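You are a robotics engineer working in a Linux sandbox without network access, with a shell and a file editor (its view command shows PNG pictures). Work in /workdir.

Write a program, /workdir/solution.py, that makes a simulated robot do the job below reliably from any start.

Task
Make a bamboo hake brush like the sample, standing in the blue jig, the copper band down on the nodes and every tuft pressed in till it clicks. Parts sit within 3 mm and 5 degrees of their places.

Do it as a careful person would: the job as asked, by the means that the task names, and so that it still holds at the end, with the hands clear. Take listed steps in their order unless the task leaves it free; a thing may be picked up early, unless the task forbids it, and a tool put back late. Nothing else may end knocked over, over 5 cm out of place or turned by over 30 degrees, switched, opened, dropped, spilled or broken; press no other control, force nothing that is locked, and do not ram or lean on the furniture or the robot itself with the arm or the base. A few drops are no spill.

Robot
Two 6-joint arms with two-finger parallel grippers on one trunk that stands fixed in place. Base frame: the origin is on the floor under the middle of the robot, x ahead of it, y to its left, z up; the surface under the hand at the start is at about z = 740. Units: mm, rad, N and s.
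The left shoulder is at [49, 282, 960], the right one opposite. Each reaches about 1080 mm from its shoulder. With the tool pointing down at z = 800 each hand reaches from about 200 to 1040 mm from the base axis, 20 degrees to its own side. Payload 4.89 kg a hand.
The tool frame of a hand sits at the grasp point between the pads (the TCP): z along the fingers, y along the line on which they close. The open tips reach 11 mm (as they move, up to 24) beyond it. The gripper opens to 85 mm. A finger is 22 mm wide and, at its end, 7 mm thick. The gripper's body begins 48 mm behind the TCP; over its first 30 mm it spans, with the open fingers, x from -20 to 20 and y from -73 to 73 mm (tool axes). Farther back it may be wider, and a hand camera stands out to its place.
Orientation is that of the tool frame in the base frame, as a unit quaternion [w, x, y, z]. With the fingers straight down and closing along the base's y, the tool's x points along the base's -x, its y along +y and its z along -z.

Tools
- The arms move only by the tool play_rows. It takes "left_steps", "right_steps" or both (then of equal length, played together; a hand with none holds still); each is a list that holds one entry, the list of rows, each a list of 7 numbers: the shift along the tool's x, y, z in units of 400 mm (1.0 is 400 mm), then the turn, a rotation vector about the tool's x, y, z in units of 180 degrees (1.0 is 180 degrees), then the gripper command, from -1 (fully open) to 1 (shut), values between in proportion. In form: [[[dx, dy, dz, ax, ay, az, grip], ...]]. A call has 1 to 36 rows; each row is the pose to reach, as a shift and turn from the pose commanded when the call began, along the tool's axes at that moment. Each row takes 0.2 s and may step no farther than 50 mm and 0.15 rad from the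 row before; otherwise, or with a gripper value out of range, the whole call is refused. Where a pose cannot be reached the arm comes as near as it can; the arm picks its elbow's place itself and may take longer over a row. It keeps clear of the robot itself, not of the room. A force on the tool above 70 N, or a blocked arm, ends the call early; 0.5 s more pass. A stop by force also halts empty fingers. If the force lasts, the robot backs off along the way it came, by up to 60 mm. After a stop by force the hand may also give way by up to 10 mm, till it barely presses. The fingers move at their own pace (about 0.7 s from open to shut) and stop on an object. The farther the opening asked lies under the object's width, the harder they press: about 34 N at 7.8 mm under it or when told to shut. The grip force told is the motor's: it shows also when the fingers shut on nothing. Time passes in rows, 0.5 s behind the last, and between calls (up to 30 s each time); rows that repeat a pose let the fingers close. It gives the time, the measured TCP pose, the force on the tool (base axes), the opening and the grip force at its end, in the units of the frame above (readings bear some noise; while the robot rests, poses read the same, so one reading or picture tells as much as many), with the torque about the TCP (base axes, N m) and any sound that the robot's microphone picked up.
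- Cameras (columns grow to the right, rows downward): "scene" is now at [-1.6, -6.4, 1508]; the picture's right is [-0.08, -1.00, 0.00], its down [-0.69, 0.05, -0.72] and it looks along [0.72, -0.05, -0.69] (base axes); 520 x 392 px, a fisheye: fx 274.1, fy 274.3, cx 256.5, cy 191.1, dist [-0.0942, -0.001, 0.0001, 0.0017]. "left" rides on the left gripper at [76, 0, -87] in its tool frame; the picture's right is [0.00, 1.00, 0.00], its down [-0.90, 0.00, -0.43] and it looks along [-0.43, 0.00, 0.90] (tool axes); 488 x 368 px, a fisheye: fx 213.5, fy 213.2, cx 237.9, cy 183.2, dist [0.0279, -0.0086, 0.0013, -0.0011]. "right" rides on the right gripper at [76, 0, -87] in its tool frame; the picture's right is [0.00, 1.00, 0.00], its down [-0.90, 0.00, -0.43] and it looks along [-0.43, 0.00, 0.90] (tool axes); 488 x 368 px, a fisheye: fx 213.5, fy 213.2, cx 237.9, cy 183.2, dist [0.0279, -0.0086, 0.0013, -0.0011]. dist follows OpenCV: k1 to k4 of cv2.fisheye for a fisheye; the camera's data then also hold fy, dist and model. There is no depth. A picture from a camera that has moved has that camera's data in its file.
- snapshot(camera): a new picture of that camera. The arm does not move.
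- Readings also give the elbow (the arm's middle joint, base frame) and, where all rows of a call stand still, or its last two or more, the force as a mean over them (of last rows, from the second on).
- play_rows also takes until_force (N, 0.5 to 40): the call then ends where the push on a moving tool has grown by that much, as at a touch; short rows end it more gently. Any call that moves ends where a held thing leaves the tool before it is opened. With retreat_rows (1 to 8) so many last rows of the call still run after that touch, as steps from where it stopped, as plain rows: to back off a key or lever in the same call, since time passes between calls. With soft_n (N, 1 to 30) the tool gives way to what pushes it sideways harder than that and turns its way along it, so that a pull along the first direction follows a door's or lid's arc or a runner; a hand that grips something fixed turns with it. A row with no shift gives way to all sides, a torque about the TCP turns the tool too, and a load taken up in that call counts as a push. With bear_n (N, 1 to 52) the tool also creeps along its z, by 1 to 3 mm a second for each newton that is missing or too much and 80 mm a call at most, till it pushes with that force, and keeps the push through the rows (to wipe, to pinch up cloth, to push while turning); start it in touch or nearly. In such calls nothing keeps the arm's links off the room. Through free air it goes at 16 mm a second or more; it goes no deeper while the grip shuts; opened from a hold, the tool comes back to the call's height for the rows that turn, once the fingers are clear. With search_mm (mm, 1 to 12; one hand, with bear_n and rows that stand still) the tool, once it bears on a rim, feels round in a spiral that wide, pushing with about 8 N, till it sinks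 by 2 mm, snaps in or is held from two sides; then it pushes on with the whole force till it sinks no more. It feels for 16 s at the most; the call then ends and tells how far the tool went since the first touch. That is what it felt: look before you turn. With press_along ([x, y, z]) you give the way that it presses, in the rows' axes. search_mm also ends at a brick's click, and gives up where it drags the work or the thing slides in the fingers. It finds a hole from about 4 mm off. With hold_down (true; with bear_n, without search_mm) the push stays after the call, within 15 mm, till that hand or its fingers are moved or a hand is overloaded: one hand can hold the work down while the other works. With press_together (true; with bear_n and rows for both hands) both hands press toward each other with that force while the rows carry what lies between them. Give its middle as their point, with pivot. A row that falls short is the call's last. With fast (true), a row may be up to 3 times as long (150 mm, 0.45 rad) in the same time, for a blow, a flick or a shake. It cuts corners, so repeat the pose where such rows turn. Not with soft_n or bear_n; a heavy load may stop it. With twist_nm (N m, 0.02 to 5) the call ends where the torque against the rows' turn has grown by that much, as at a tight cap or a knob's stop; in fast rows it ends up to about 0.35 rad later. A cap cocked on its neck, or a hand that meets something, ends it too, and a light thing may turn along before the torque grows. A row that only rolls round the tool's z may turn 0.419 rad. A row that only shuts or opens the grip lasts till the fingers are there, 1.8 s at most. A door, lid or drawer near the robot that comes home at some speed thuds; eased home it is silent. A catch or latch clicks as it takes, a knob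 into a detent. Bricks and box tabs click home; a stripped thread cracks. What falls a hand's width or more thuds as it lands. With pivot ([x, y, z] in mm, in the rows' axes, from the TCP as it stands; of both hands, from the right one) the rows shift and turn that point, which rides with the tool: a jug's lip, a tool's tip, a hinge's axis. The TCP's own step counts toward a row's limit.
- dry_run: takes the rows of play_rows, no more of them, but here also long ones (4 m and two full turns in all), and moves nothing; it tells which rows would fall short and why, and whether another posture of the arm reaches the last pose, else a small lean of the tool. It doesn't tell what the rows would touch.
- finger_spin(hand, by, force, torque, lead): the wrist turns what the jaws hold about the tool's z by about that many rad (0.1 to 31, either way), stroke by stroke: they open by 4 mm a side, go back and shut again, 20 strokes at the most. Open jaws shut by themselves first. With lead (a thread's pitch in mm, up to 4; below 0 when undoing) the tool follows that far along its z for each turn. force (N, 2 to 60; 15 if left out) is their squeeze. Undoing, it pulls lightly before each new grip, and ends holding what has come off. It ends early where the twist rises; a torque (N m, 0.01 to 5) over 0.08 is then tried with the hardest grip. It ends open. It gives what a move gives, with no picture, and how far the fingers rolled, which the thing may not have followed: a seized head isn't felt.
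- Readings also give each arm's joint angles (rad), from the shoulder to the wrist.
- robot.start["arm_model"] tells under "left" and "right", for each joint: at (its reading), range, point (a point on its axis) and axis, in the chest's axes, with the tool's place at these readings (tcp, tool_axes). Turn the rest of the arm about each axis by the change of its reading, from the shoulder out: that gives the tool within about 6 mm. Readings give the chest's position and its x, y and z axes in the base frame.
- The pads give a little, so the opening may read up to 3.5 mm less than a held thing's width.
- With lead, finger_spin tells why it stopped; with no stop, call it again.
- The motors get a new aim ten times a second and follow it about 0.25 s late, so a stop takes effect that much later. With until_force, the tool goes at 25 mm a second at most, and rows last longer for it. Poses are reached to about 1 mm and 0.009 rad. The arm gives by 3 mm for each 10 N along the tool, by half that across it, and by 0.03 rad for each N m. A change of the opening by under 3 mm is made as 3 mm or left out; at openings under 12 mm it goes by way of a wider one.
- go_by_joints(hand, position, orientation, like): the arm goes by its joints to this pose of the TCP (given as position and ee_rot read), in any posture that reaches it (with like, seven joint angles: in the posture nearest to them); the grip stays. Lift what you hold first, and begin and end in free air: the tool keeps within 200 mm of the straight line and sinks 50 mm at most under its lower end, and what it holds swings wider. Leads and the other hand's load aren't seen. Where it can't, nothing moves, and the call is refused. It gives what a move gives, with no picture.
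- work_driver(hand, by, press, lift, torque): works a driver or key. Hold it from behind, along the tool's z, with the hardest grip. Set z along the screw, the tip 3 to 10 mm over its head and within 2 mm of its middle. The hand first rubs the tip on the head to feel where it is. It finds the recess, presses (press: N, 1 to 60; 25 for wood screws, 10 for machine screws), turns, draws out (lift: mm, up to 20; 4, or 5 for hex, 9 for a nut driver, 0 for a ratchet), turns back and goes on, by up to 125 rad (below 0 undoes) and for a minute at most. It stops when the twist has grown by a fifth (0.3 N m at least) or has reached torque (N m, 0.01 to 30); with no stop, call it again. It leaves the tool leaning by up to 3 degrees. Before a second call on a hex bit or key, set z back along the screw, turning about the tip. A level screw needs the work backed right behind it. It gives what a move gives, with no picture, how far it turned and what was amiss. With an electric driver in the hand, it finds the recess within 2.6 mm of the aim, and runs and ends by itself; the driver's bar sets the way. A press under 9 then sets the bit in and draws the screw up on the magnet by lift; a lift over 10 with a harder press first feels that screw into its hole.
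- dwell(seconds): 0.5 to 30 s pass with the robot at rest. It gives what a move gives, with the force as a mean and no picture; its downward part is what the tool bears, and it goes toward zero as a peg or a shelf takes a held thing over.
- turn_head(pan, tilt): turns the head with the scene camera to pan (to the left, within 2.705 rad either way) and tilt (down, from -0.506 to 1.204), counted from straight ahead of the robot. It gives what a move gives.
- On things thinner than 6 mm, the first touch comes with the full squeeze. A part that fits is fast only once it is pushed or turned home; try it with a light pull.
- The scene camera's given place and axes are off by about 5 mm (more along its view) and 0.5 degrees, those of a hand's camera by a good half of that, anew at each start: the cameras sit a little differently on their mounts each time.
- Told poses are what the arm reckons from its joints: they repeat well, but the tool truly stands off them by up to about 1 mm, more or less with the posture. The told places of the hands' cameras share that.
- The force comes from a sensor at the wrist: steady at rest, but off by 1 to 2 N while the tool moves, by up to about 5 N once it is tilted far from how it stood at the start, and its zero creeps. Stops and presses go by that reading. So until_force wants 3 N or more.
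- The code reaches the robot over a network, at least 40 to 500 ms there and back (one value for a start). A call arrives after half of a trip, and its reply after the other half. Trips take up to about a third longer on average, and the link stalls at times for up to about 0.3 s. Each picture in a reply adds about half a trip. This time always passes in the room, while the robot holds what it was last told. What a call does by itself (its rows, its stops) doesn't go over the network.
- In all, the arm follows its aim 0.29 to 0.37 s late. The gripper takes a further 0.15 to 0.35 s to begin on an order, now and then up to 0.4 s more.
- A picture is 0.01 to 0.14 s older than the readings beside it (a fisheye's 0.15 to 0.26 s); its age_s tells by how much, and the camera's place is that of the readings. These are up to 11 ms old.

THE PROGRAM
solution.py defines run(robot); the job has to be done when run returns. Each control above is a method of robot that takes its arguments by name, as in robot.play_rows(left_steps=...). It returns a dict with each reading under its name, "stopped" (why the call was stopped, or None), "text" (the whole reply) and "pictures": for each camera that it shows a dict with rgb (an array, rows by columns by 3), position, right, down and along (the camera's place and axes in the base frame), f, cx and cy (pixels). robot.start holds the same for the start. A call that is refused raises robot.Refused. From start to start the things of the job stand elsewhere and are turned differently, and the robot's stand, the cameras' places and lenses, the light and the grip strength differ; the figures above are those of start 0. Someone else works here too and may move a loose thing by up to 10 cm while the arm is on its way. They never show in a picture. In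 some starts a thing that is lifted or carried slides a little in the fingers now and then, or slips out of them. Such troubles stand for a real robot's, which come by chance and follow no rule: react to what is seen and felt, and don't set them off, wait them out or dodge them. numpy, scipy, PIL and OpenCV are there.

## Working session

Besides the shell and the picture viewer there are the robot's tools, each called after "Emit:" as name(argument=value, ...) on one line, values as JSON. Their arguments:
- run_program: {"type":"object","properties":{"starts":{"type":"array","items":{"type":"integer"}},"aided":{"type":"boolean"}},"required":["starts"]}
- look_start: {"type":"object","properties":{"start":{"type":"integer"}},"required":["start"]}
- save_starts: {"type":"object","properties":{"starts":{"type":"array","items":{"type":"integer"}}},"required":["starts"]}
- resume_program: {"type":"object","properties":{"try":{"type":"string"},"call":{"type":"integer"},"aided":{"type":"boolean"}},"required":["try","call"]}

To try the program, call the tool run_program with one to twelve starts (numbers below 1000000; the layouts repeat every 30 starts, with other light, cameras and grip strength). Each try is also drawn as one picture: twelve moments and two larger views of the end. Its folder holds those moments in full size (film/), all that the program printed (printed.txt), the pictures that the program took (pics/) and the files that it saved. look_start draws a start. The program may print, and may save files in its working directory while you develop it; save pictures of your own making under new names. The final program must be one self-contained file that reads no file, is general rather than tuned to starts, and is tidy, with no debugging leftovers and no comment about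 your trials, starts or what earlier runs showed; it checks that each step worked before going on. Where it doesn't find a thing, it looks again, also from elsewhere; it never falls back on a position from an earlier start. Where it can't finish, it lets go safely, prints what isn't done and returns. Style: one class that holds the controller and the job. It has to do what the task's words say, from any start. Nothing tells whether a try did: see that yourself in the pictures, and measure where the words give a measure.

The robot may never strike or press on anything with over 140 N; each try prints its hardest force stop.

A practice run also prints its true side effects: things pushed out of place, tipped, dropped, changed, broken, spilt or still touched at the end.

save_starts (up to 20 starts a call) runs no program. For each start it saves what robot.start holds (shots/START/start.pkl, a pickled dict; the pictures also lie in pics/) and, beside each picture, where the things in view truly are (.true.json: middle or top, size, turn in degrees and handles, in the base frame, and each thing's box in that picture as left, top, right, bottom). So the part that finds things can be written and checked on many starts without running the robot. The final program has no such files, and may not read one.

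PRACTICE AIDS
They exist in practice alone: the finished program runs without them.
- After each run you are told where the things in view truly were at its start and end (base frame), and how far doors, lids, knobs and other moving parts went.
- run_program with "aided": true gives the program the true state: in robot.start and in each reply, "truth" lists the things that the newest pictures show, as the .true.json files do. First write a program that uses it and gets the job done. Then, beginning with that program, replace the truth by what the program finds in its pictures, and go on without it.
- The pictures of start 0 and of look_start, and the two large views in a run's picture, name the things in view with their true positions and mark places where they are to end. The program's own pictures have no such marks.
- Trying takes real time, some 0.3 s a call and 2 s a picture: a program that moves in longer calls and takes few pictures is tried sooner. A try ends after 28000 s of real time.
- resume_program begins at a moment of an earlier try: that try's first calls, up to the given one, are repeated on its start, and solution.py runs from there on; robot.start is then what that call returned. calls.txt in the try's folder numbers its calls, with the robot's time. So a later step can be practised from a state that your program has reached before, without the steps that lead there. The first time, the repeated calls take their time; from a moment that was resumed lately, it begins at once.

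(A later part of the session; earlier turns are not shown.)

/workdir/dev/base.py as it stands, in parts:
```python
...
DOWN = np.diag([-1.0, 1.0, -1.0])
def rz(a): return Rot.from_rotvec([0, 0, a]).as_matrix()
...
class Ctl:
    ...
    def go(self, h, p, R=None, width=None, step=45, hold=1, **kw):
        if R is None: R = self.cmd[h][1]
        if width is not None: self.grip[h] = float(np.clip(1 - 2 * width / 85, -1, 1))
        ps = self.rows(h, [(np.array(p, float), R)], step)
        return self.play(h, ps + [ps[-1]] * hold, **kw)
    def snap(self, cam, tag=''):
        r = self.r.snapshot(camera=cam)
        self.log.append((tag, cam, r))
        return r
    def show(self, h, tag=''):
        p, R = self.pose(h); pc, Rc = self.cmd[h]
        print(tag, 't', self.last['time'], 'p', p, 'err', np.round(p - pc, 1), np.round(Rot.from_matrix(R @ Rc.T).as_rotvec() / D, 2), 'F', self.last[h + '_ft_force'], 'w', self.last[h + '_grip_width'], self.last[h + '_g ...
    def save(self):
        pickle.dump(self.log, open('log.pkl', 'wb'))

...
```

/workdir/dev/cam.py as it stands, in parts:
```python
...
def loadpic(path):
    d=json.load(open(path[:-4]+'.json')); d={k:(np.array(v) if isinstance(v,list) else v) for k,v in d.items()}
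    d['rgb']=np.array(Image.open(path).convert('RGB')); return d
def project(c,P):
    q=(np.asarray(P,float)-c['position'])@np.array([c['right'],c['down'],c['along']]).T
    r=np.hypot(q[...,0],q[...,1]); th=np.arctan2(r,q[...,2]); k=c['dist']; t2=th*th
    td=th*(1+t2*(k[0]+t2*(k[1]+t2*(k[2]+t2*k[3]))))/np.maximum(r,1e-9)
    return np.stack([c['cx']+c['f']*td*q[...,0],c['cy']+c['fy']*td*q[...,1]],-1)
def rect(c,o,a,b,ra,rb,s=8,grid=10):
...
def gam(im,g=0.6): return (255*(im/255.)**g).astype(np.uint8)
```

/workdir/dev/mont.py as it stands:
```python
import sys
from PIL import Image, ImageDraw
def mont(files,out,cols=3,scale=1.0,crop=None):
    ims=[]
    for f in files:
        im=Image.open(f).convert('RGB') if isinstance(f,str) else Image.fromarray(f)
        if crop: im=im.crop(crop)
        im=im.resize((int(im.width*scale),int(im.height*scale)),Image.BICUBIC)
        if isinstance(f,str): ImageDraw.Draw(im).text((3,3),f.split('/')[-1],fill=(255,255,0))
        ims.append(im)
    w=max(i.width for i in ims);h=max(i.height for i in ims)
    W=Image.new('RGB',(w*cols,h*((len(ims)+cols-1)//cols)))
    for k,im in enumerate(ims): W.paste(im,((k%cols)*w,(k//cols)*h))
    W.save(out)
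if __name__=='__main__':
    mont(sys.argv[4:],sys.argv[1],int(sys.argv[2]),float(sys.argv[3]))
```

View /workdir/v/a.png

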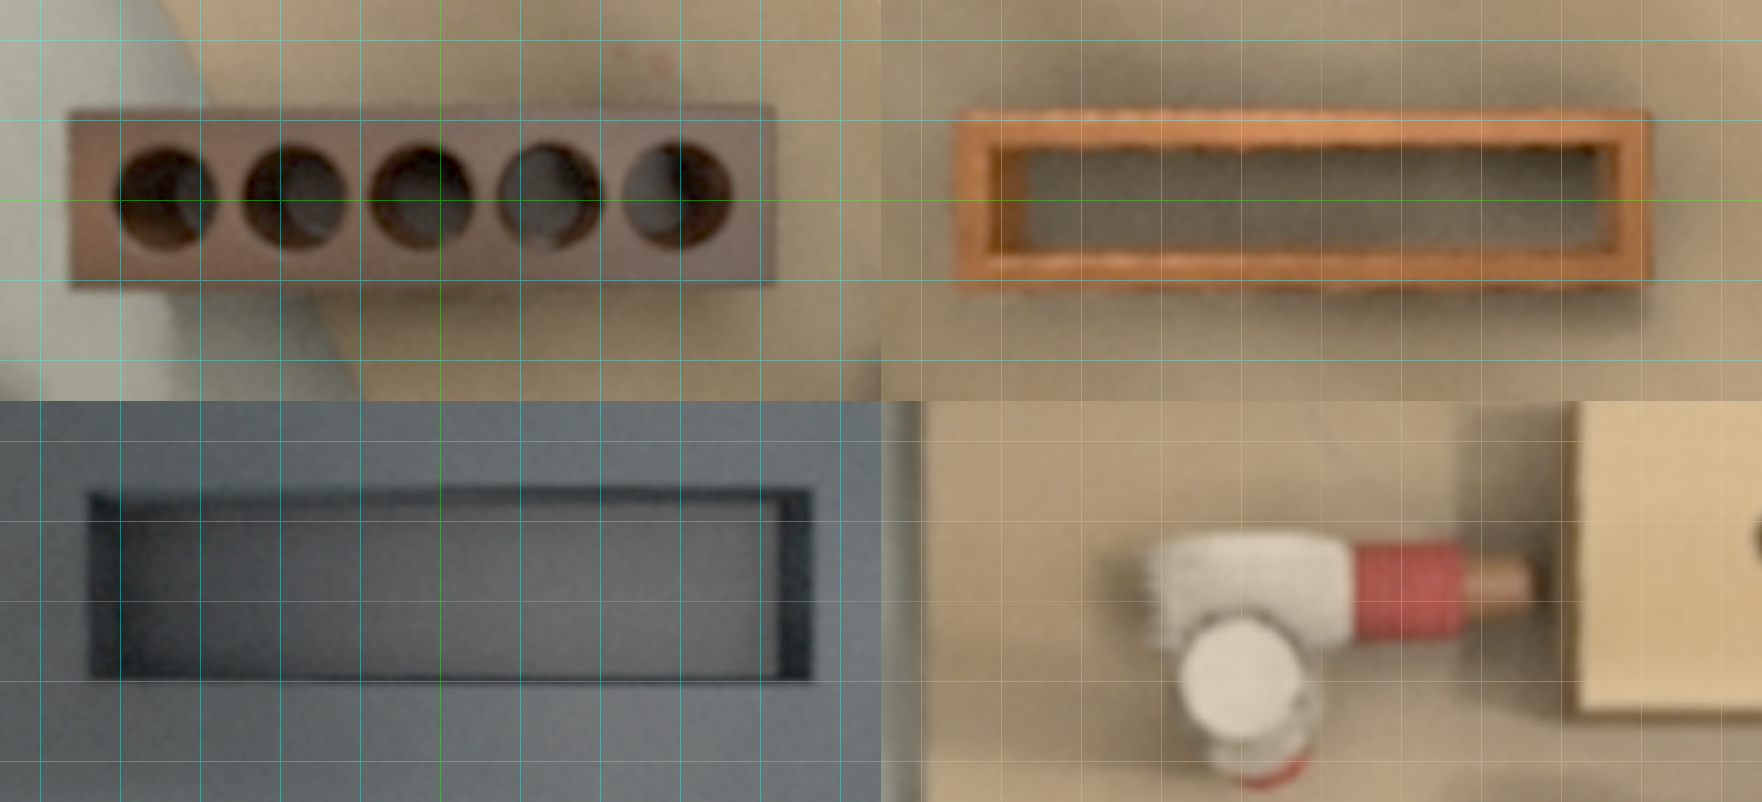

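View /workdir/v/b.png

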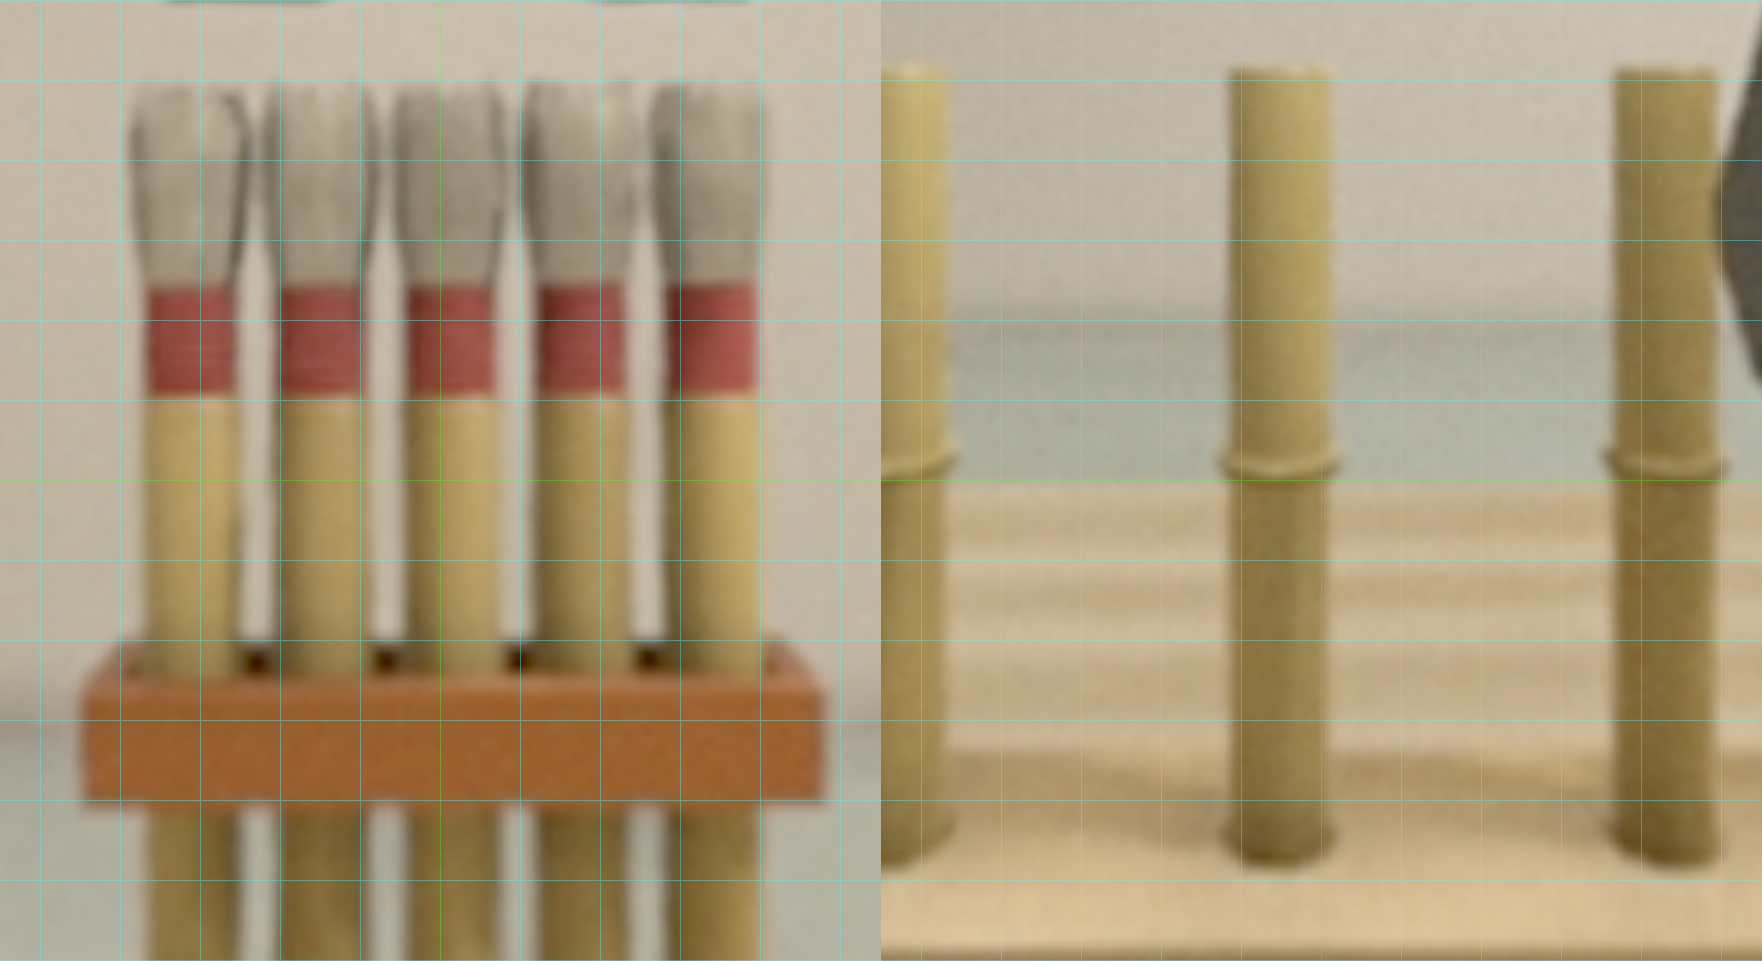

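```bash
cd /workdir; python3 - <<'E'
import pickle,numpy as np
from scipy.spatial.transform import Rotation as Rot
for s in range(8):
    d=pickle.load(open(f'shots/{s}/start.pkl','rb'))
    for h in ['left','right']:
        p=d['pictures'][h]; q=d[h+'_ee_rot']; R=Rot.from_quat([*q[1:],q[0]]).as_matrix()
        print(s,h,np.round(R.T@(p['position']-d[h+'_position']),1),np.round(R.T@p['along'],4),np.round(R.T@p['right'],4),p['f'],p['fy'],p['cx'],p['cy'],p['dist'],p['rgb'].shape)
E
cat > dev/e2.py <<'E'
def truth(c, name, cam='scene'):
    r = c.r.snapshot(camera=cam)
    return [t for t in r['truth'] if name in t['name']]
def run(robot):
    c = Ctl(robot)
    J = np.array([650, -15, 775.])
    for h in ('left', 'right'):
        s = 1 if h == 'left' else -1
        for yaw, dz, off in [(0, 60, 0), (0, 130, 0), (60, 60, 0), (120, 60, 0), (160, 100, 0), (-60, 60, 0), (-120, 60, 0), (-160, 100, 0), (0, 60, -50), (0, 60, 40)]:
            R = rz(yaw * D) @ DOWN
            p = J + [0, 0, dz + 30] - R @ [40 + off, 0, 0]
            if abs(yaw - Rot.from_matrix(c.cmd[h][1] @ DOWN.T).as_rotvec()[2] / D) > 170:
                c.go(h, p, DOWN)
            c.go(h, p, R, hold=2); c.show(h); c.snap(h, 'cal')
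        c.go(h, [650, s * 300 - 15, 1000], DOWN)
    h = 'left'
    c.go(h, [740, 200, 1000], DOWN)
    for w in (85, 60, 45, 35, 24, 13, 0):
        c.go(h, [740, 230, 790], DOWN, width=w, hold=6); c.show(h, w); c.snap(h, 'w%d' % w)
        c.go(h, [740, 230, 752], DOWN, step=2, until_force=4); c.show(h, 'touch')
        print(c.last['text'][:200])
    c.go(h, [740, 230, 790], DOWN)
    c.save()
E
cat dev/base.py dev/e2.py > solution.py
```

```text
0 left [ 76.9   0.  -88. ] [-0.4314  0.0011  0.9022] [ 3.0e-04  1.0e+00 -1.1e-03] 213.5 213.2 237.9 183.2 [ 0.0279 -0.0086  0.0013 -0.0011] (368, 488, 3)
0 right [ 75.6   0.3 -86.2] [-0.4312  0.0015  0.9023] [-2.0e-04  1.0e+00 -1.7e-03] 213.5 213.2 237.9 183.2 [ 0.0279 -0.0086  0.0013 -0.0011] (368, 488, 3)
1 left [ 77.2  -0.2 -88.3] [-4.302e-01 -3.000e-04  9.027e-01] [8.e-04 1.e+00 7.e-04] 213.5 213.2 237.9 183.2 [ 0.0279 -0.0086  0.0013 -0.0011] (368, 488, 3)
1 right [ 75.8   0.1 -86.5] [-4.297e-01 -4.000e-04  9.030e-01] [5.e-04 1.e+00 7.e-04] 213.5 213.2 237.9 183.2 [ 0.0279 -0.0086  0.0013 -0.0011] (368, 488, 3)
2 left [ 77.  -0. -88.] [-0.4307 -0.0017  0.9025] [-4.0e-04  1.0e+00  1.6e-03] 213.5 213.2 237.9 183.2 [ 0.0279 -0.0086  0.0013 -0.0011] (368, 488, 3)
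2 right [ 75.6   0.1 -86.4] [-0.4307 -0.0011  0.9025] [-7.e-04  1.e+00  8.e-04] 213.5 213.2 237.9 183.2 [ 0.0279 -0.0086  0.0013 -0.0011] (368, 488, 3)
3 left [ 76.7   0.6 -87.5] [-4.315e-01 -5.000e-04  9.022e-01] [1.e-04 1.e+00 5.e-04] 213.5 213.2 237.9 183.2 [ 0.0279 -0.0086  0.0013 -0.0011] (368, 488, 3)
3 right [ 76.2  -0.4 -86. ] [-4.321e-01 -9.000e-04  9.018e-01] [2.0e-04 1.0e+00 1.1e-03] 213.5 213.2 237.9 183.2 [ 0.0279 -0.0086  0.0013 -0.0011] (368, 488, 3)
4 left [ 76.3   0.5 -88.3] [-4.300e-01 -1.000e-04  9.029e-01] [1.e-04 1.e+00 3.e-04] 213.5 213.2 237.9 183.2 [ 0.0279 -0.0086  0.0013 -0.0011] (368, 488, 3)
4 right [ 76.8  -0.7 -86.2] [-4.305e-01  4.000e-04  9.026e-01] [0.001 1.    0.   ] 213.5 213.2 237.9 183.2 [ 0.0279 -0.0086  0.0013 -0.0011] (368, 488, 3)
5 left [ 76.    0.3 -87.4] [-4.308e-01  5.000e-04  9.024e-01] [-4.e-04  1.e+00 -8.e-04] 213.5 213.2 237.9 183.2 [ 0.0279 -0.0086  0.0013 -0.0011] (368, 488, 3)
5 right [ 76.8  -0.3 -86.3] [-4.314e-01  4.000e-04  9.021e-01] [-0.0012  1.     -0.001 ] 213.5 213.2 237.9 183.2 [ 0.0279 -0.0086  0.0013 -0.0011] (368, 488, 3)
6 left [ 75.8  -0.1 -88. ] [-4.299e-01 -6.000e-04  9.029e-01] [0.0015 1.     0.0013] 213.5 213.2 237.9 183.2 [ 0.0279 -0.0086  0.0013 -0.0011] (368, 488, 3)
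6 right [ 76.8  -0.1 -86.6] [-4.298e-01 -7.000e-04  9.029e-01] [8.0e-04 1.0e+00 1.1e-03] 213.5 213.2 237.9 183.2 [ 0.0279 -0.0086  0.0013 -0.0011] (368, 488, 3)
7 left [ 76.7   0.2 -88.2] [-4.300e-01 -1.000e-04  9.029e-01] [-1.e-03  1.e+00 -5.e-04] 213.5 213.2 237.9 183.2 [ 0.0279 -0.0086  0.0013 -0.0011] (368, 488, 3)
7 right [ 75.8   0.3 -86. ] [-0.4302  0.0014  0.9028] [-7.0e-04  1.0e+00 -1.9e-03] 213.5 213.2 237.9 183.2 [ 0.0279 -0.0086  0.0013 -0.0011] (368, 488, 3)
```

Emit:
run_program(starts=[0], aided=true)

```text
start 0: the program ran to its end; ended at 112 s after 71 calls; force stops 0; side effects: none; picture: runs/005_start0/film.png
truly, at the start (base frame, mm): walnut butt bar middle [794.0, -99.0, 763.0], turned -153.0 degrees; bamboo pipe middle [610.0, 325.0, 813.0], turned -90.0 degrees; bamboo pipe middle [610.0, 277.0, 813.0], turned -90.0 degrees; bamboo pipe middle [610.0, 229.0, 813.0], turned -90.0 degrees; bamboo pipe middle [610.0, 181.0, 813.0], turned -90.0 degrees; bamboo pipe middle [610.0, 133.0, 813.0], turned -90.0 degrees; copper band middle [714.0, -192.0, 756.0], turned -139.0 degrees; goat hair tuft middle [570.0, -348.0, 773.0], turned 123.0 degrees; goat hair tuft middle [527.0, -37.0, 773.0], turned -169.0 degrees; goat hair tuft middle [523.0, -74.0, 773.0], turned -157.0 degrees; goat hair tuft middle [606.0, -410.0, 756.0], turned -10.0 degrees; goat hair tuft middle [587.0, -419.0, 773.0], turned 93.0 degrees; bamboo sample brush middle [770.0, -320.0, 835.0], turned -90.0 degrees; iron brush jig middle [650.0, -15.0, 762.0], turned -90.0 degrees; brush parts board middle [650.0, -15.0, 758.0], turned -90.0 degrees; yellow painting smock middle [689.0, 582.0, 772.0], its own corners (two of the hem, then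 the upper outer ends) [[684.0, 661.0, 741.0], [694.0, 589.0, 741.0], [591.0, 533.0, 741.0], [766.0, 637.0, 741.0]], the middle of its top edge [667.0, 499.0, 745.0], 20% lying open
truly, at the end (base frame, mm): walnut butt bar middle [794.0, -99.0, 763.0], turned -153.0 degrees; bamboo pipe middle [610.0, 325.0, 813.0], turned -90.0 degrees; bamboo pipe middle [610.0, 277.0, 813.0], turned -90.0 degrees; bamboo pipe middle [610.0, 229.0, 813.0], turned -90.0 degrees; bamboo pipe middle [610.0, 181.0, 813.0], turned -90.0 degrees; bamboo pipe middle [610.0, 133.0, 813.0], turned -90.0 degrees; copper band middle [714.0, -192.0, 756.0], turned -139.0 degrees; goat hair tuft middle [570.0, -348.0, 773.0], turned 123.0 degrees; goat hair tuft middle [527.0, -37.0, 773.0], turned -169.0 degrees; goat hair tuft middle [523.0, -74.0, 773.0], turned -157.0 degrees; goat hair tuft middle [606.0, -410.0, 756.0], turned -10.0 degrees; goat hair tuft middle [587.0, -419.0, 773.0], turned 93.0 degrees; bamboo sample brush middle [770.0, -320.0, 835.0], turned -90.0 degrees; iron brush jig middle [650.0, -15.0, 762.0], turned -90.0 degrees; brush parts board middle [650.0, -15.0, 758.0], turned -90.0 degrees; yellow painting smock middle [689.0, 582.0, 772.0], its own corners (two of the hem, then the upper outer ends) [[684.0, 661.0, 741.0], [694.0, 589.0, 741.0], [591.0, 533.0, 741.0], [766.0, 637.0, 741.0]], the middle of its top edge [667.0, 499.0, 745.0], 20% lying open
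t: [0.003, -0.001, 1.0, 0.002]
left_ft_force: [0.1, 0.1, 0.8]
left_wrist_torque: [0.0, 0.04, 0.01]
left_grip_width: 45.2
left_grip_force: 0.6

35 t 93.2 p [739.8 230.1 790. ] err [-0.2  0.1  0. ] [-0.23  0.34  0.11] F [0.0, -0.5, -0.3] w 35.2 0.1 stop None pics []
touch t 96.2 p [739.9 230.  772.6] err [0. 0. 0.] [0. 0. 0.] F [0.0, 0.1, 1.1] w 35.6 0.1 stop stopped in row 11 (left hand): the force on the tool changed by as much as was asked; the commanded pose now lies on the row's line, as far along as the tool got pics []
time: 96.2
left_position: [739.9, 230.0, 772.6]
left_ee_rot: [-0.003, -0.001, 1.0, -0.002]
left_ft_force: [0.0, 0.1, 1.1]
left_wrist_torque: [0.01, -0.01, 0.01]
left_grip_width: 35.6
left_grip_force: 
24 t 98.3 p [739.5 229.9 789.7] err [-0.5 -0.1 -0.3] [ 0.34 -0.23  0.11] F [0.1, -0.6, 0.1] w 24.4 0.0 stop None pics []
touch t 101.1 p [739.8 230.1 773.6] err [0. 0. 0.] [0. 0. 0.] F [0.0, 0.0, 1.2] w 24.4 0.1 stop stopped in row 11 (left hand): the force on the tool changed by as much as was asked; the commanded pose now lies on the row's line, as far along as the tool got pics []
time: 101.1
left_position: [739.8, 230.1, 773.6]
left_ee_rot: [0.002, -0.001, 1.0, 0.002]
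left_ft_force: [0.0, 0.0, 1.2]
left_wrist_torque: [0.0, 0.05, 0.02]
left_grip_width: 24.4
left_grip_force: 0.1
13 t 103.3 p [739.8 230.  789.2] err [-0.2  0.  -0.8] [-0.11 -0.   -0.23] F [0.1, -0.3, -0.5] w 13.6 0.0 stop None pics []
touch t 106.0 p [739.7 229.8 773.5] err [0. 0. 0.] [0. 0. 0.] F [0.1, -0.3, 0.7] w 13.6 0.1 stop stopped in row 10 (left hand): the force on the tool changed by as much as was asked; the commanded pose now lies on the row's line, as far along as the tool got pics []
time: 106.0
left_position: [739.7, 229.8, 773.5]
left_ee_rot: [0.0, 0.002, 1.0, -0.001]
left_ft_force: [0.1, -0.3, 0.7]
left_wrist_torque: [0.06, 0.03, 0.01]
left_grip_width: 13.6
left_grip_force: 0.1
0 t 108.2 p [740.6 229.8 790.3] err [ 0.6 -0.2  0.3] [-0.11 -0.   -0.23] F [-0.2, 0.0, -0.9] w 0.0 27.4 stop None pics []
touch t 111.1 p [740.4 229.8 773.2] err [0. 0. 0.] [0. 0. 0.] F [-0.1, 0.1, 0.5] w 0.0 24.0 stop stopped in row 11 (left hand): the force on the tool changed by as much as was asked; the commanded pose now lies on the row's line, as far along as the tool got pics []
time: 111.1
left_position: [740.4, 229.8, 773.2]
left_ee_rot: [0.0, 0.002, 1.0, -0.001]
left_ft_force: [-0.1, 0.1, 0.5]
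left_wrist_torque: [0.02, 0.01, 0.01]
left_grip_width: 0.0
left_grip_force: 24.0
```

```bash
cd /workdir; grep -v '^left_\|^time' runs/005_start0/printed.txt | cut -c1-170; python3 dev/mont.py v/a.png 6 0.7 $(ls runs/005_start0/pics/*.png | tail -n +4)
```

```text
 t 2.5 p [689.9 -14.9 864.6] err [-0.1  0.1 -0.4] [0. 0. 0.] F [0.1, 0.0, -0.4] w 85.2 0.2 stop None pics []
 t 4.2 p [689.8 -14.8 935.4] err [-0.2  0.2  0.4] [-0.11  0.    0.  ] F [-0.2, -0.3, -1.2] w 85.2 0.0 stop None pics []
 t 7.1 p [669.8  19.6 865.9] err [-0.2 -0.   0.9] [-0.11  0.2  -0.16] F [-0.1, -0.7, 0.2] w 85.2 0.0 stop None pics []
 t 9.9 p [630.3  19.5 865.1] err [ 0.3 -0.1  0.1] [-0.31 -0.08 -0.  ] F [0.5, -0.2, -0.6] w 85.2 0.0 stop None pics []
 t 11.8 p [617.4   4.8 896.2] err [ 5.   6.1 -8.8] [ -0.32   0.17 -10.13] F [0.2, 0.1, -0.9] w 85.2 0.1 stop None pics []
 t 20.3 p [665.6 -52.5 856.7] err [-4.4 -2.9 -8.3] [-0.3   0.17 -9.89] F [-0.1, -0.4, -0.2] w 85.2 0.1 stop None pics []
 t 23.2 p [626.4 -45.6 856.8] err [-3.6  4.  -8.2] [-0.26 -0.02 -9.95] F [0.0, -0.6, 0.7] w 85.2 0.1 stop None pics []
 t 25.5 p [612.2 -21.9 896.4] err [-0.2  6.8 -8.6] [-0.25  0.07 -9.79] F [0.5, -0.8, -0.1] w 85.2 0.0 stop None pics []
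 t 31.5 p [642.5 -13.4 856. ] err [ 2.5  1.6 -9. ] [ -0.23  -0.   -10.33] F [0.2, -0.3, -0.9] w 85.2 0.0 stop None pics []
 t 33.1 p [730.8 -29.2 856.1] err [  0.8 -14.2  -8.9] [ -0.23  -0.   -10.33] F [-0.4, -0.3, 0.1] w 85.2 0.2 stop None pics []
 t 38.8 p [690.  -15.  864.7] err [ 0.   0.  -0.3] [0. 0. 0.] F [0.2, -1.0, 0.0] w 85.2 0.2 stop None pics []
 t 40.4 p [690.3 -15.1 935.3] err [ 0.3 -0.1  0.3] [0. 0. 0.] F [0.4, -0.4, -0.8] w 85.2 0.0 stop None pics []
 t 43.3 p [670.   19.3 864.7] err [ 0.  -0.3 -0.3] [-0.21  0.14  0.16] F [0.3, 0.3, 0.2] w 85.2 0.1 stop None pics []
 t 46.1 p [630.4  18.9 865.3] err [ 0.4 -0.7  0.3] [ 0.06  0.1  -0.1 ] F [0.6, -0.1, -0.3] w 85.2 0.1 stop None pics []
 t 48.4 p [612.6  -1.4 905. ] err [ 0.2 -0.1  0. ] [ 0.23 -0.04 -0.04] F [1.1, 0.4, -0.2] w 85.2 0.1 stop None pics []
 t 57.0 p [670.3 -49.9 864.9] err [ 0.3 -0.3 -0.1] [-0.14  0.21 -0.26] F [0.2, 0.1, -0.3] w 85.2 0.0 stop None pics []
 t 59.8 p [629.8 -49.8 865.1] err [-0.2 -0.2  0.1] [ 0.06 -0.1   0.26] F [0.3, -0.5, -0.3] w 85.2 0.1 stop None pics []
 t 61.7 p [616.4 -33.6 897.6] err [ 4.  -4.9 -7.4] [ 0.02 -0.11  7.77] F [0.1, 0.1, -1.0] w 85.2 0.0 stop None pics []
 t 67.7 p [641.9 -16.5 857.3] err [ 1.9 -1.5 -7.7] [0.23 0.23 7.91] F [0.3, -0.4, -0.4] w 85.2 0.0 stop None pics []
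 t 69.4 p [730.8  -4.3 857.6] err [ 0.8 10.7 -7.4] [0.23 0.23 7.91] F [-0.1, -0.4, -0.2] w 85.2 0.1 stop None pics []
85 t 76.8 p [783.  210.1 779.3] err [ 43.  -19.9 -10.7] [ -0.23  -0.   -10.33] F [0.0, 0.6, 0.0] w 85.2 0.1 stop None pics []
touch t 79.9 p [782.9 209.9 760.2] err [0. 0. 0.] [0. 0. 0.] F [0.4, -0.3, 0.7] w 85.2 0.1 stop stopped in row 12 (left hand): the force on the tool changed by as much as

60 t 82.2 p [739.9 230.4 790. ] err [-0.1  0.4  0. ] [-0.23  0.23  0.11] F [0.3, 0.3, -0.7] w 60.4 0.0 stop None pics []
touch t 85.7 p [740.5 230.  768.2] err [0. 0. 0.] [0. 0. 0.] F [-0.3, 0.2, 0.6] w 60.4 0.4 stop stopped in row 13 (left hand): the force on the tool changed by as much as
45 t 87.9 p [739.9 229.9 789.9] err [-0.1 -0.1 -0.1] [ 0.34 -0.34  0.11] F [-0.4, -0.3, -1.1] w 45.2 0.0 stop None pics []
touch t 91.0 p [740.2 230.1 771. ] err [0. 0. 0.] [0. 0. 0.] F [0.1, 0.1, 0.8] w 45.2 0.6 stop stopped in row 12 (left hand): the force on the tool changed by as much as 

35 t 93.2 p [739.8 230.1 790. ] err [-0.2  0.1  0. ] [-0.23  0.34  0.11] F [0.0, -0.5, -0.3] w 35.2 0.1 stop None pics []
touch t 96.2 p [739.9 230.  772.6] err [0. 0. 0.] [0. 0. 0.] F [0.0, 0.1, 1.1] w 35.6 0.1 stop stopped in row 11 (left hand): the force on the tool changed by as much as 
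24 t 98.3 p [739.5 229.9 789.7] err [-0.5 -0.1 -0.3] [ 0.34 -0.23  0.11] F [0.1, -0.6, 0.1] w 24.4 0.0 stop None pics []
touch t 101.1 p [739.8 230.1 773.6] err [0. 0. 0.] [0. 0. 0.] F [0.0, 0.0, 1.2] w 24.4 0.1 stop stopped in row 11 (left hand): the force on the tool changed by as much as
13 t 103.3 p [739.8 230.  789.2] err [-0.2  0.  -0.8] [-0.11 -0.   -0.23] F [0.1, -0.3, -0.5] w 13.6 0.0 stop None pics []
touch t 106.0 p [739.7 229.8 773.5] err [0. 0. 0.] [0. 0. 0.] F [0.1, -0.3, 0.7] w 13.6 0.1 stop stopped in row 10 (left hand): the force on the tool changed by as much a
0 t 108.2 p [740.6 229.8 790.3] err [ 0.6 -0.2  0.3] [-0.11 -0.   -0.23] F [-0.2, 0.0, -0.9] w 0.0 27.4 stop None pics []
touch t 111.1 p [740.4 229.8 773.2] err [0. 0. 0.] [0. 0. 0.] F [-0.1, 0.1, 0.5] w 0.0 24.0 stop stopped in row 11 (left hand): the force on the tool changed by as much a
```

View /workdir/v/a.png

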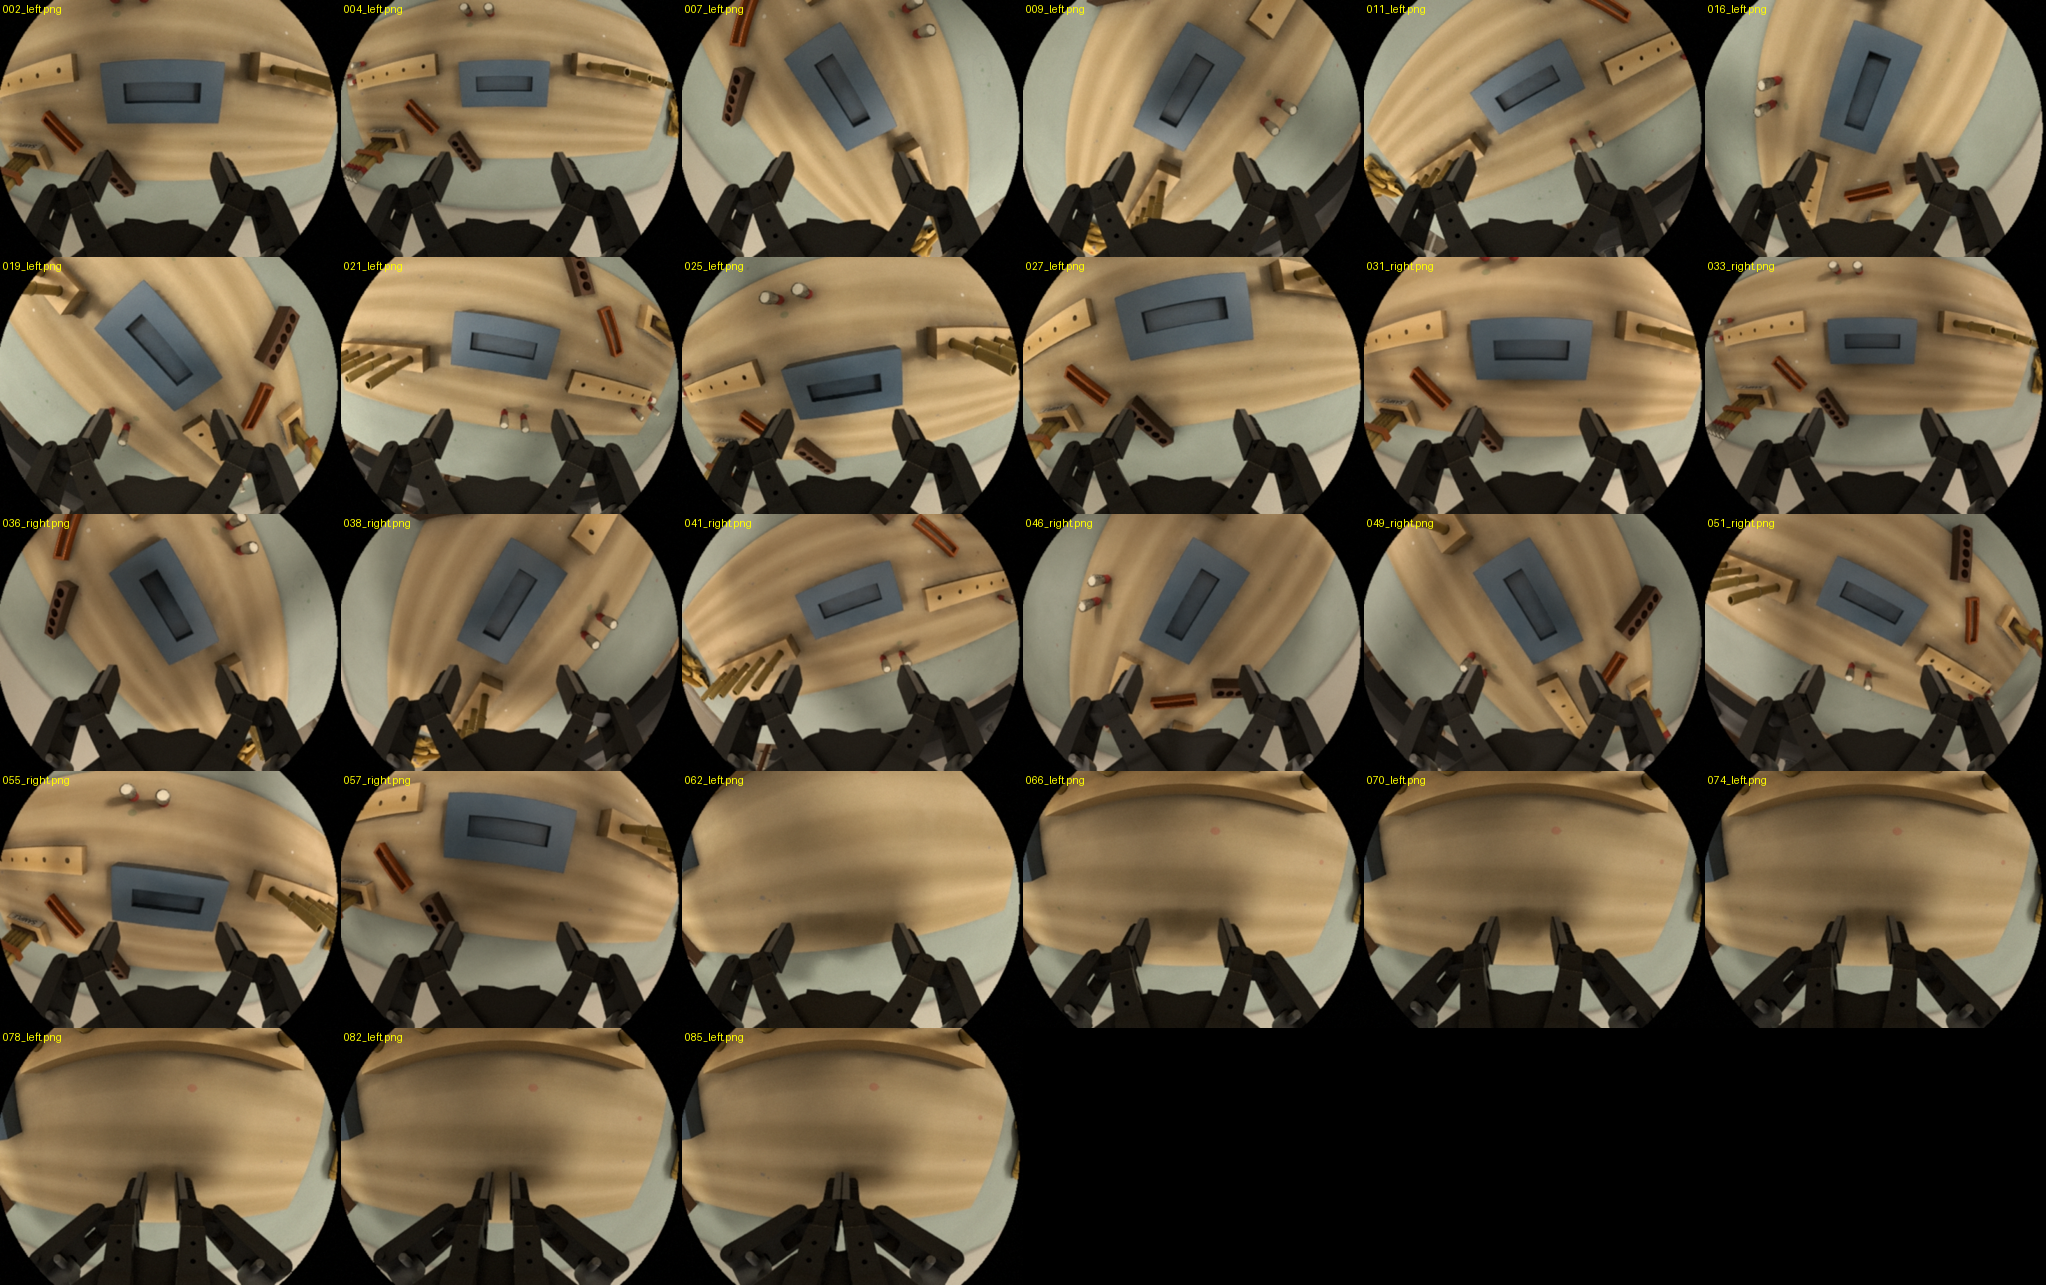

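```bash
cd /workdir; cat > dev/cal1.py <<'E'
import sys,pickle; sys.path.insert(0,'dev')
from cam import *; from mont import mont
from base import *
from scipy.optimize import least_squares
from scipy.ndimage import map_coordinates, gaussian_filter
L=pickle.load(open(sys.argv[1],'rb'))
def fixed(c,m):
    B=np.array([c['right'],c['down'],c['along']]).T
    U,_,V=np.linalg.svd(B);B=U@V
    B2=B@Rot.from_rotvec(m[3:6]/100).as_matrix()
    d=dict(c); d['position']=c['position']+B@m[:3]; d['right'],d['down'],d['along']=B2.T
    if len(m)>6:
        d['f']=c['f']*(1+m[6]/100); d['fy']=c['fy']*(1+m[6]/100)
    return d
def model(cam,j,sz=(75,40,46.6,12.6)):
    R=rz(j[3]/100); o=j[:3]; cl=R.T@(cam-o)
    P=[];T=[];N=[];K=[]
    for k in (0,1):
        for s in (-1,1):
            n=np.zeros(3);n[1-k]=s; t=np.zeros(3);t[k]=1
            hx=(sz[1],sz[0]); 
            for u in np.arange(-hx[k]+5,hx[k]-4.9,4):
                vis=cl@n>hx[1-k]
                if abs(cl@n-hx[1-k])<0 : continue
                P.append(n*hx[1-k]+t*u+[0,0,-26*vis]);T.append(t);N.append(n);K.append(1 if vis else 0)
            hx=(sz[3],sz[2])
            for u in np.arange(-hx[k]+3,hx[k]-2.9,3):
                if cl@n<hx[1-k]-10:
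                    P.append(n*hx[1-k]+t*u);T.append(t);N.append(n);K.append(2)
    return np.array(P),np.array(T),np.array(N),np.array(K)
def measure(c,P,T,N,K,j,rng):
    R=rz(j[3]/100);W=P@R.T+j[:3]
    uv=project(c,W); tv=project(c,W+T@R.T*.1)-uv; n=np.c_[-tv[:,1],tv[:,0]]; n/=np.linalg.norm(n,axis=1)[:,None]
    sg=np.sign(((project(c,W+N@R.T*.1)-uv)*n).sum(1)); n*=sg[:,None]
    s=np.arange(-rng-1,rng+1.01,.25); S=uv[:,None]+n[:,None]*s[None,:,None]
    im=gaussian_filter((c['rgb']/255.)**GAM,(.7,.7,0))
    prof=np.stack([map_coordinates(im[...,k],[S[...,1],S[...,0]],order=3,mode='nearest') for k in range(3)],-1)
    f=np.where((K<2)[:,None],prof[...,0]-prof[...,2],prof.mean(-1))
    g=np.gradient(f,axis=1)[:,4:-4]; s=s[4:-4]
    i=np.clip(g.argmax(1),1,len(s)-2); a=np.arange(len(i))
    y0,y1,y2=g[a,i-1],g[a,i],g[a,i+1]
    off=s[i]+.25*np.clip(.5*(y0-y2)/(y0-2*y1+y2-1e-12),-1,1)
    ok=(y1>0.002)&(abs(off)<rng-.3)
    return uv+n*off[:,None],n,ok
for GAM in (1.0,2.2):
  for h in('left','right'):
    V=[r['pictures'][h] for t,cam,r in L if cam==h and t=='cal']
    x=np.r_[np.zeros(6),650,-15,775,0,0,0,0,0,0,0,0]
    for it,rng in enumerate((8,4,2,2)):
        M=[]
        for c in V:
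            cc=fixed(c,x[:6]); P,T,N,K=model(cc['position'],x[6:10]); q,n,ok=measure(cc,P,T,N,K,x[6:10],rng); M.append((P[ok],N[ok],K[ok],q[ok],n[ok]))
        def res(x,split=False):
            out=[]
            for c,(P,N,K,q,n) in zip(V,M):
                cc=fixed(c,np.r_[x[:6],x[16]]); 
                P2=P+N*np.where(K==2,np.where(abs(N[:,0])>0,x[13],x[14]),0)[:,None]+np.outer(K==1,[0,0,x[15]])
                out.append(((project(cc,P2@rz(x[9]/100).T+x[6:9])-q)*n).sum(1)+x[10:13][K])
            if split: return out
            return np.r_[np.concatenate(out),(x[8]-775)*10,x[16]*(0.01 if it==3 else 100)]
        x=least_squares(res,x,loss='soft_l1',f_scale=.2).x
        if it>=2: print(GAM,h,'mount',np.round(x[:6],2),'jig',np.round(x[6:10],2),'bias',np.round(x[10:13],2),'sz',np.round(x[13:17],2),'rms',np.round([np.median(abs(r))*1.48 for r in res(x,True)],2))
E
python3 dev/cal1.py runs/005_start0/log.pkl
```

```text
1.0 left mount [ 4.9  -0.71  1.28  0.05  0.17  0.1 ] jig [ 6.4989e+02 -1.4980e+01  7.7500e+02  5.0000e-02] bias [-0.07 -2.14  0.03] sz [ 0.17  0.18 -6.82  0.  ] rms [0.13 0.12 0.19 0.15 0.12 0.18 0.18 0.26 0.13 0.15]
1.0 left mount [ 4.95 -0.47  0.11  0.17  0.14  0.1 ] jig [ 6.4989e+02 -1.4980e+01  7.7500e+02  4.0000e-02] bias [-0.09 -2.41 -0.03] sz [ 0.24  0.24 -8.02  0.63] rms [0.13 0.12 0.17 0.15 0.11 0.16 0.18 0.25 0.12 0.16]
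1.0 right mount [-0.86  0.09 -4.41 -0.18 -0.22 -0.47] jig [ 6.5083e+02 -1.4640e+01  7.7500e+02  3.1000e-01] bias [-0.01 -3.95 -0.28] sz [  0.51   0.5  -16.72   0.  ] rms [0.12 0.17 0.17 0.37 0.13 0.22 0.12 0.2  0.19 0.15]
1.0 right mount [-0.89  0.38 -5.76 -0.03 -0.2  -0.47] jig [ 6.5083e+02 -1.4640e+01  7.7500e+02  3.2000e-01] bias [-0.04 -4.38 -0.37] sz [  0.61   0.58 -18.82   0.72] rms [0.15 0.17 0.17 0.37 0.11 0.2  0.12 0.2  0.2  0.16]
2.2 left mount [ 5.17 -0.76  1.35  0.08  0.04  0.09] jig [ 6.4986e+02 -1.4980e+01  7.7500e+02  8.0000e-02] bias [ 0.18  0.95 -0.05] sz [0.46 0.57 4.95 0.  ] rms [0.16 0.17 0.19 0.19 0.17 0.1  0.22 0.32 0.17 0.16]
2.2 left mount [ 5.19 -0.67  0.9   0.14  0.02  0.09] jig [ 6.4986e+02 -1.4980e+01  7.7500e+02  7.0000e-02] bias [ 0.17  0.79 -0.08] sz [0.49 0.59 4.27 0.25] rms [0.16 0.16 0.18 0.19 0.17 0.1  0.22 0.31 0.15 0.15]
2.2 right mount [-0.76 -0.09 -4.51 -0.25 -0.24 -0.57] jig [ 6.5079e+02 -1.4610e+01  7.7500e+02  3.8000e-01] bias [ 0.23 -2.34  0.02] sz [  0.5    0.55 -10.46   0.  ] rms [0.18 0.14 0.23 0.3  0.16 0.23 0.12 0.18 0.26 0.16]
2.2 right mount [-0.78  0.15 -5.55 -0.12 -0.23 -0.58] jig [ 6.5079e+02 -1.4610e+01  7.7500e+02  3.9000e-01] bias [ 0.2  -2.69 -0.06] sz [  0.58   0.62 -12.13   0.57] rms [0.19 0.16 0.23 0.31 0.16 0.23 0.11 0.17 0.25 0.15]
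```

```bash
cd /workdir; cat >> dev/cam.py <<'E'
from scipy.spatial.transform import Rotation as Rot
def fixed(c,m):
    m=np.array(m,float)
    B=np.array([c['right'],c['down'],c['along']]).T
    U,_,V=np.linalg.svd(B);B=U@V
    B2=B@Rot.from_rotvec(m[3:6]/100).as_matrix()
    d=dict(c); d['position']=c['position']+B@m[:3]; d['right'],d['down'],d['along']=B2.T
    return d
M0={'left':[5.0,-0.73,1.3,0.06,0.1,0.1],'right':[-0.8,0,-4.45,-0.2,-0.23,-0.5]}
E
cat > dev/m1.py <<'E'
import sys; sys.path.insert(0,'dev')
from cam import *; from mont import mont
P='runs/004_start0/pics/'
def lp(n): return fixed(loadpic(P+n),M0[n[4:-4]])
def ax(y): y=np.radians(y); return [np.cos(y),np.sin(y),0],[-np.sin(y),np.cos(y),0]
ims=[gam(rect(lp('023_right.png'),[794.8,-98.6,777],*ax(-153),50,20,s=16,grid=5)),
 gam(rect(lp('021_right.png'),[714.8,-191.6,764],*ax(-139),50,20,s=16,grid=5)),
]
mont(ims,'v/a.png',1)
ims=[gam(rect(lp('010_right.png'),[770.8,-319.6,865],[0,1,0],[0,0,-1],55,60,grid=5)),
 gam(rect(lp('035_left.png'),[610,229,823],[0,1,0],[0,0,-1],55,60,grid=5)),
]
mont(ims,'v/b.png',2)
E
python3 dev/m1.py
```

```text
(no output)
```

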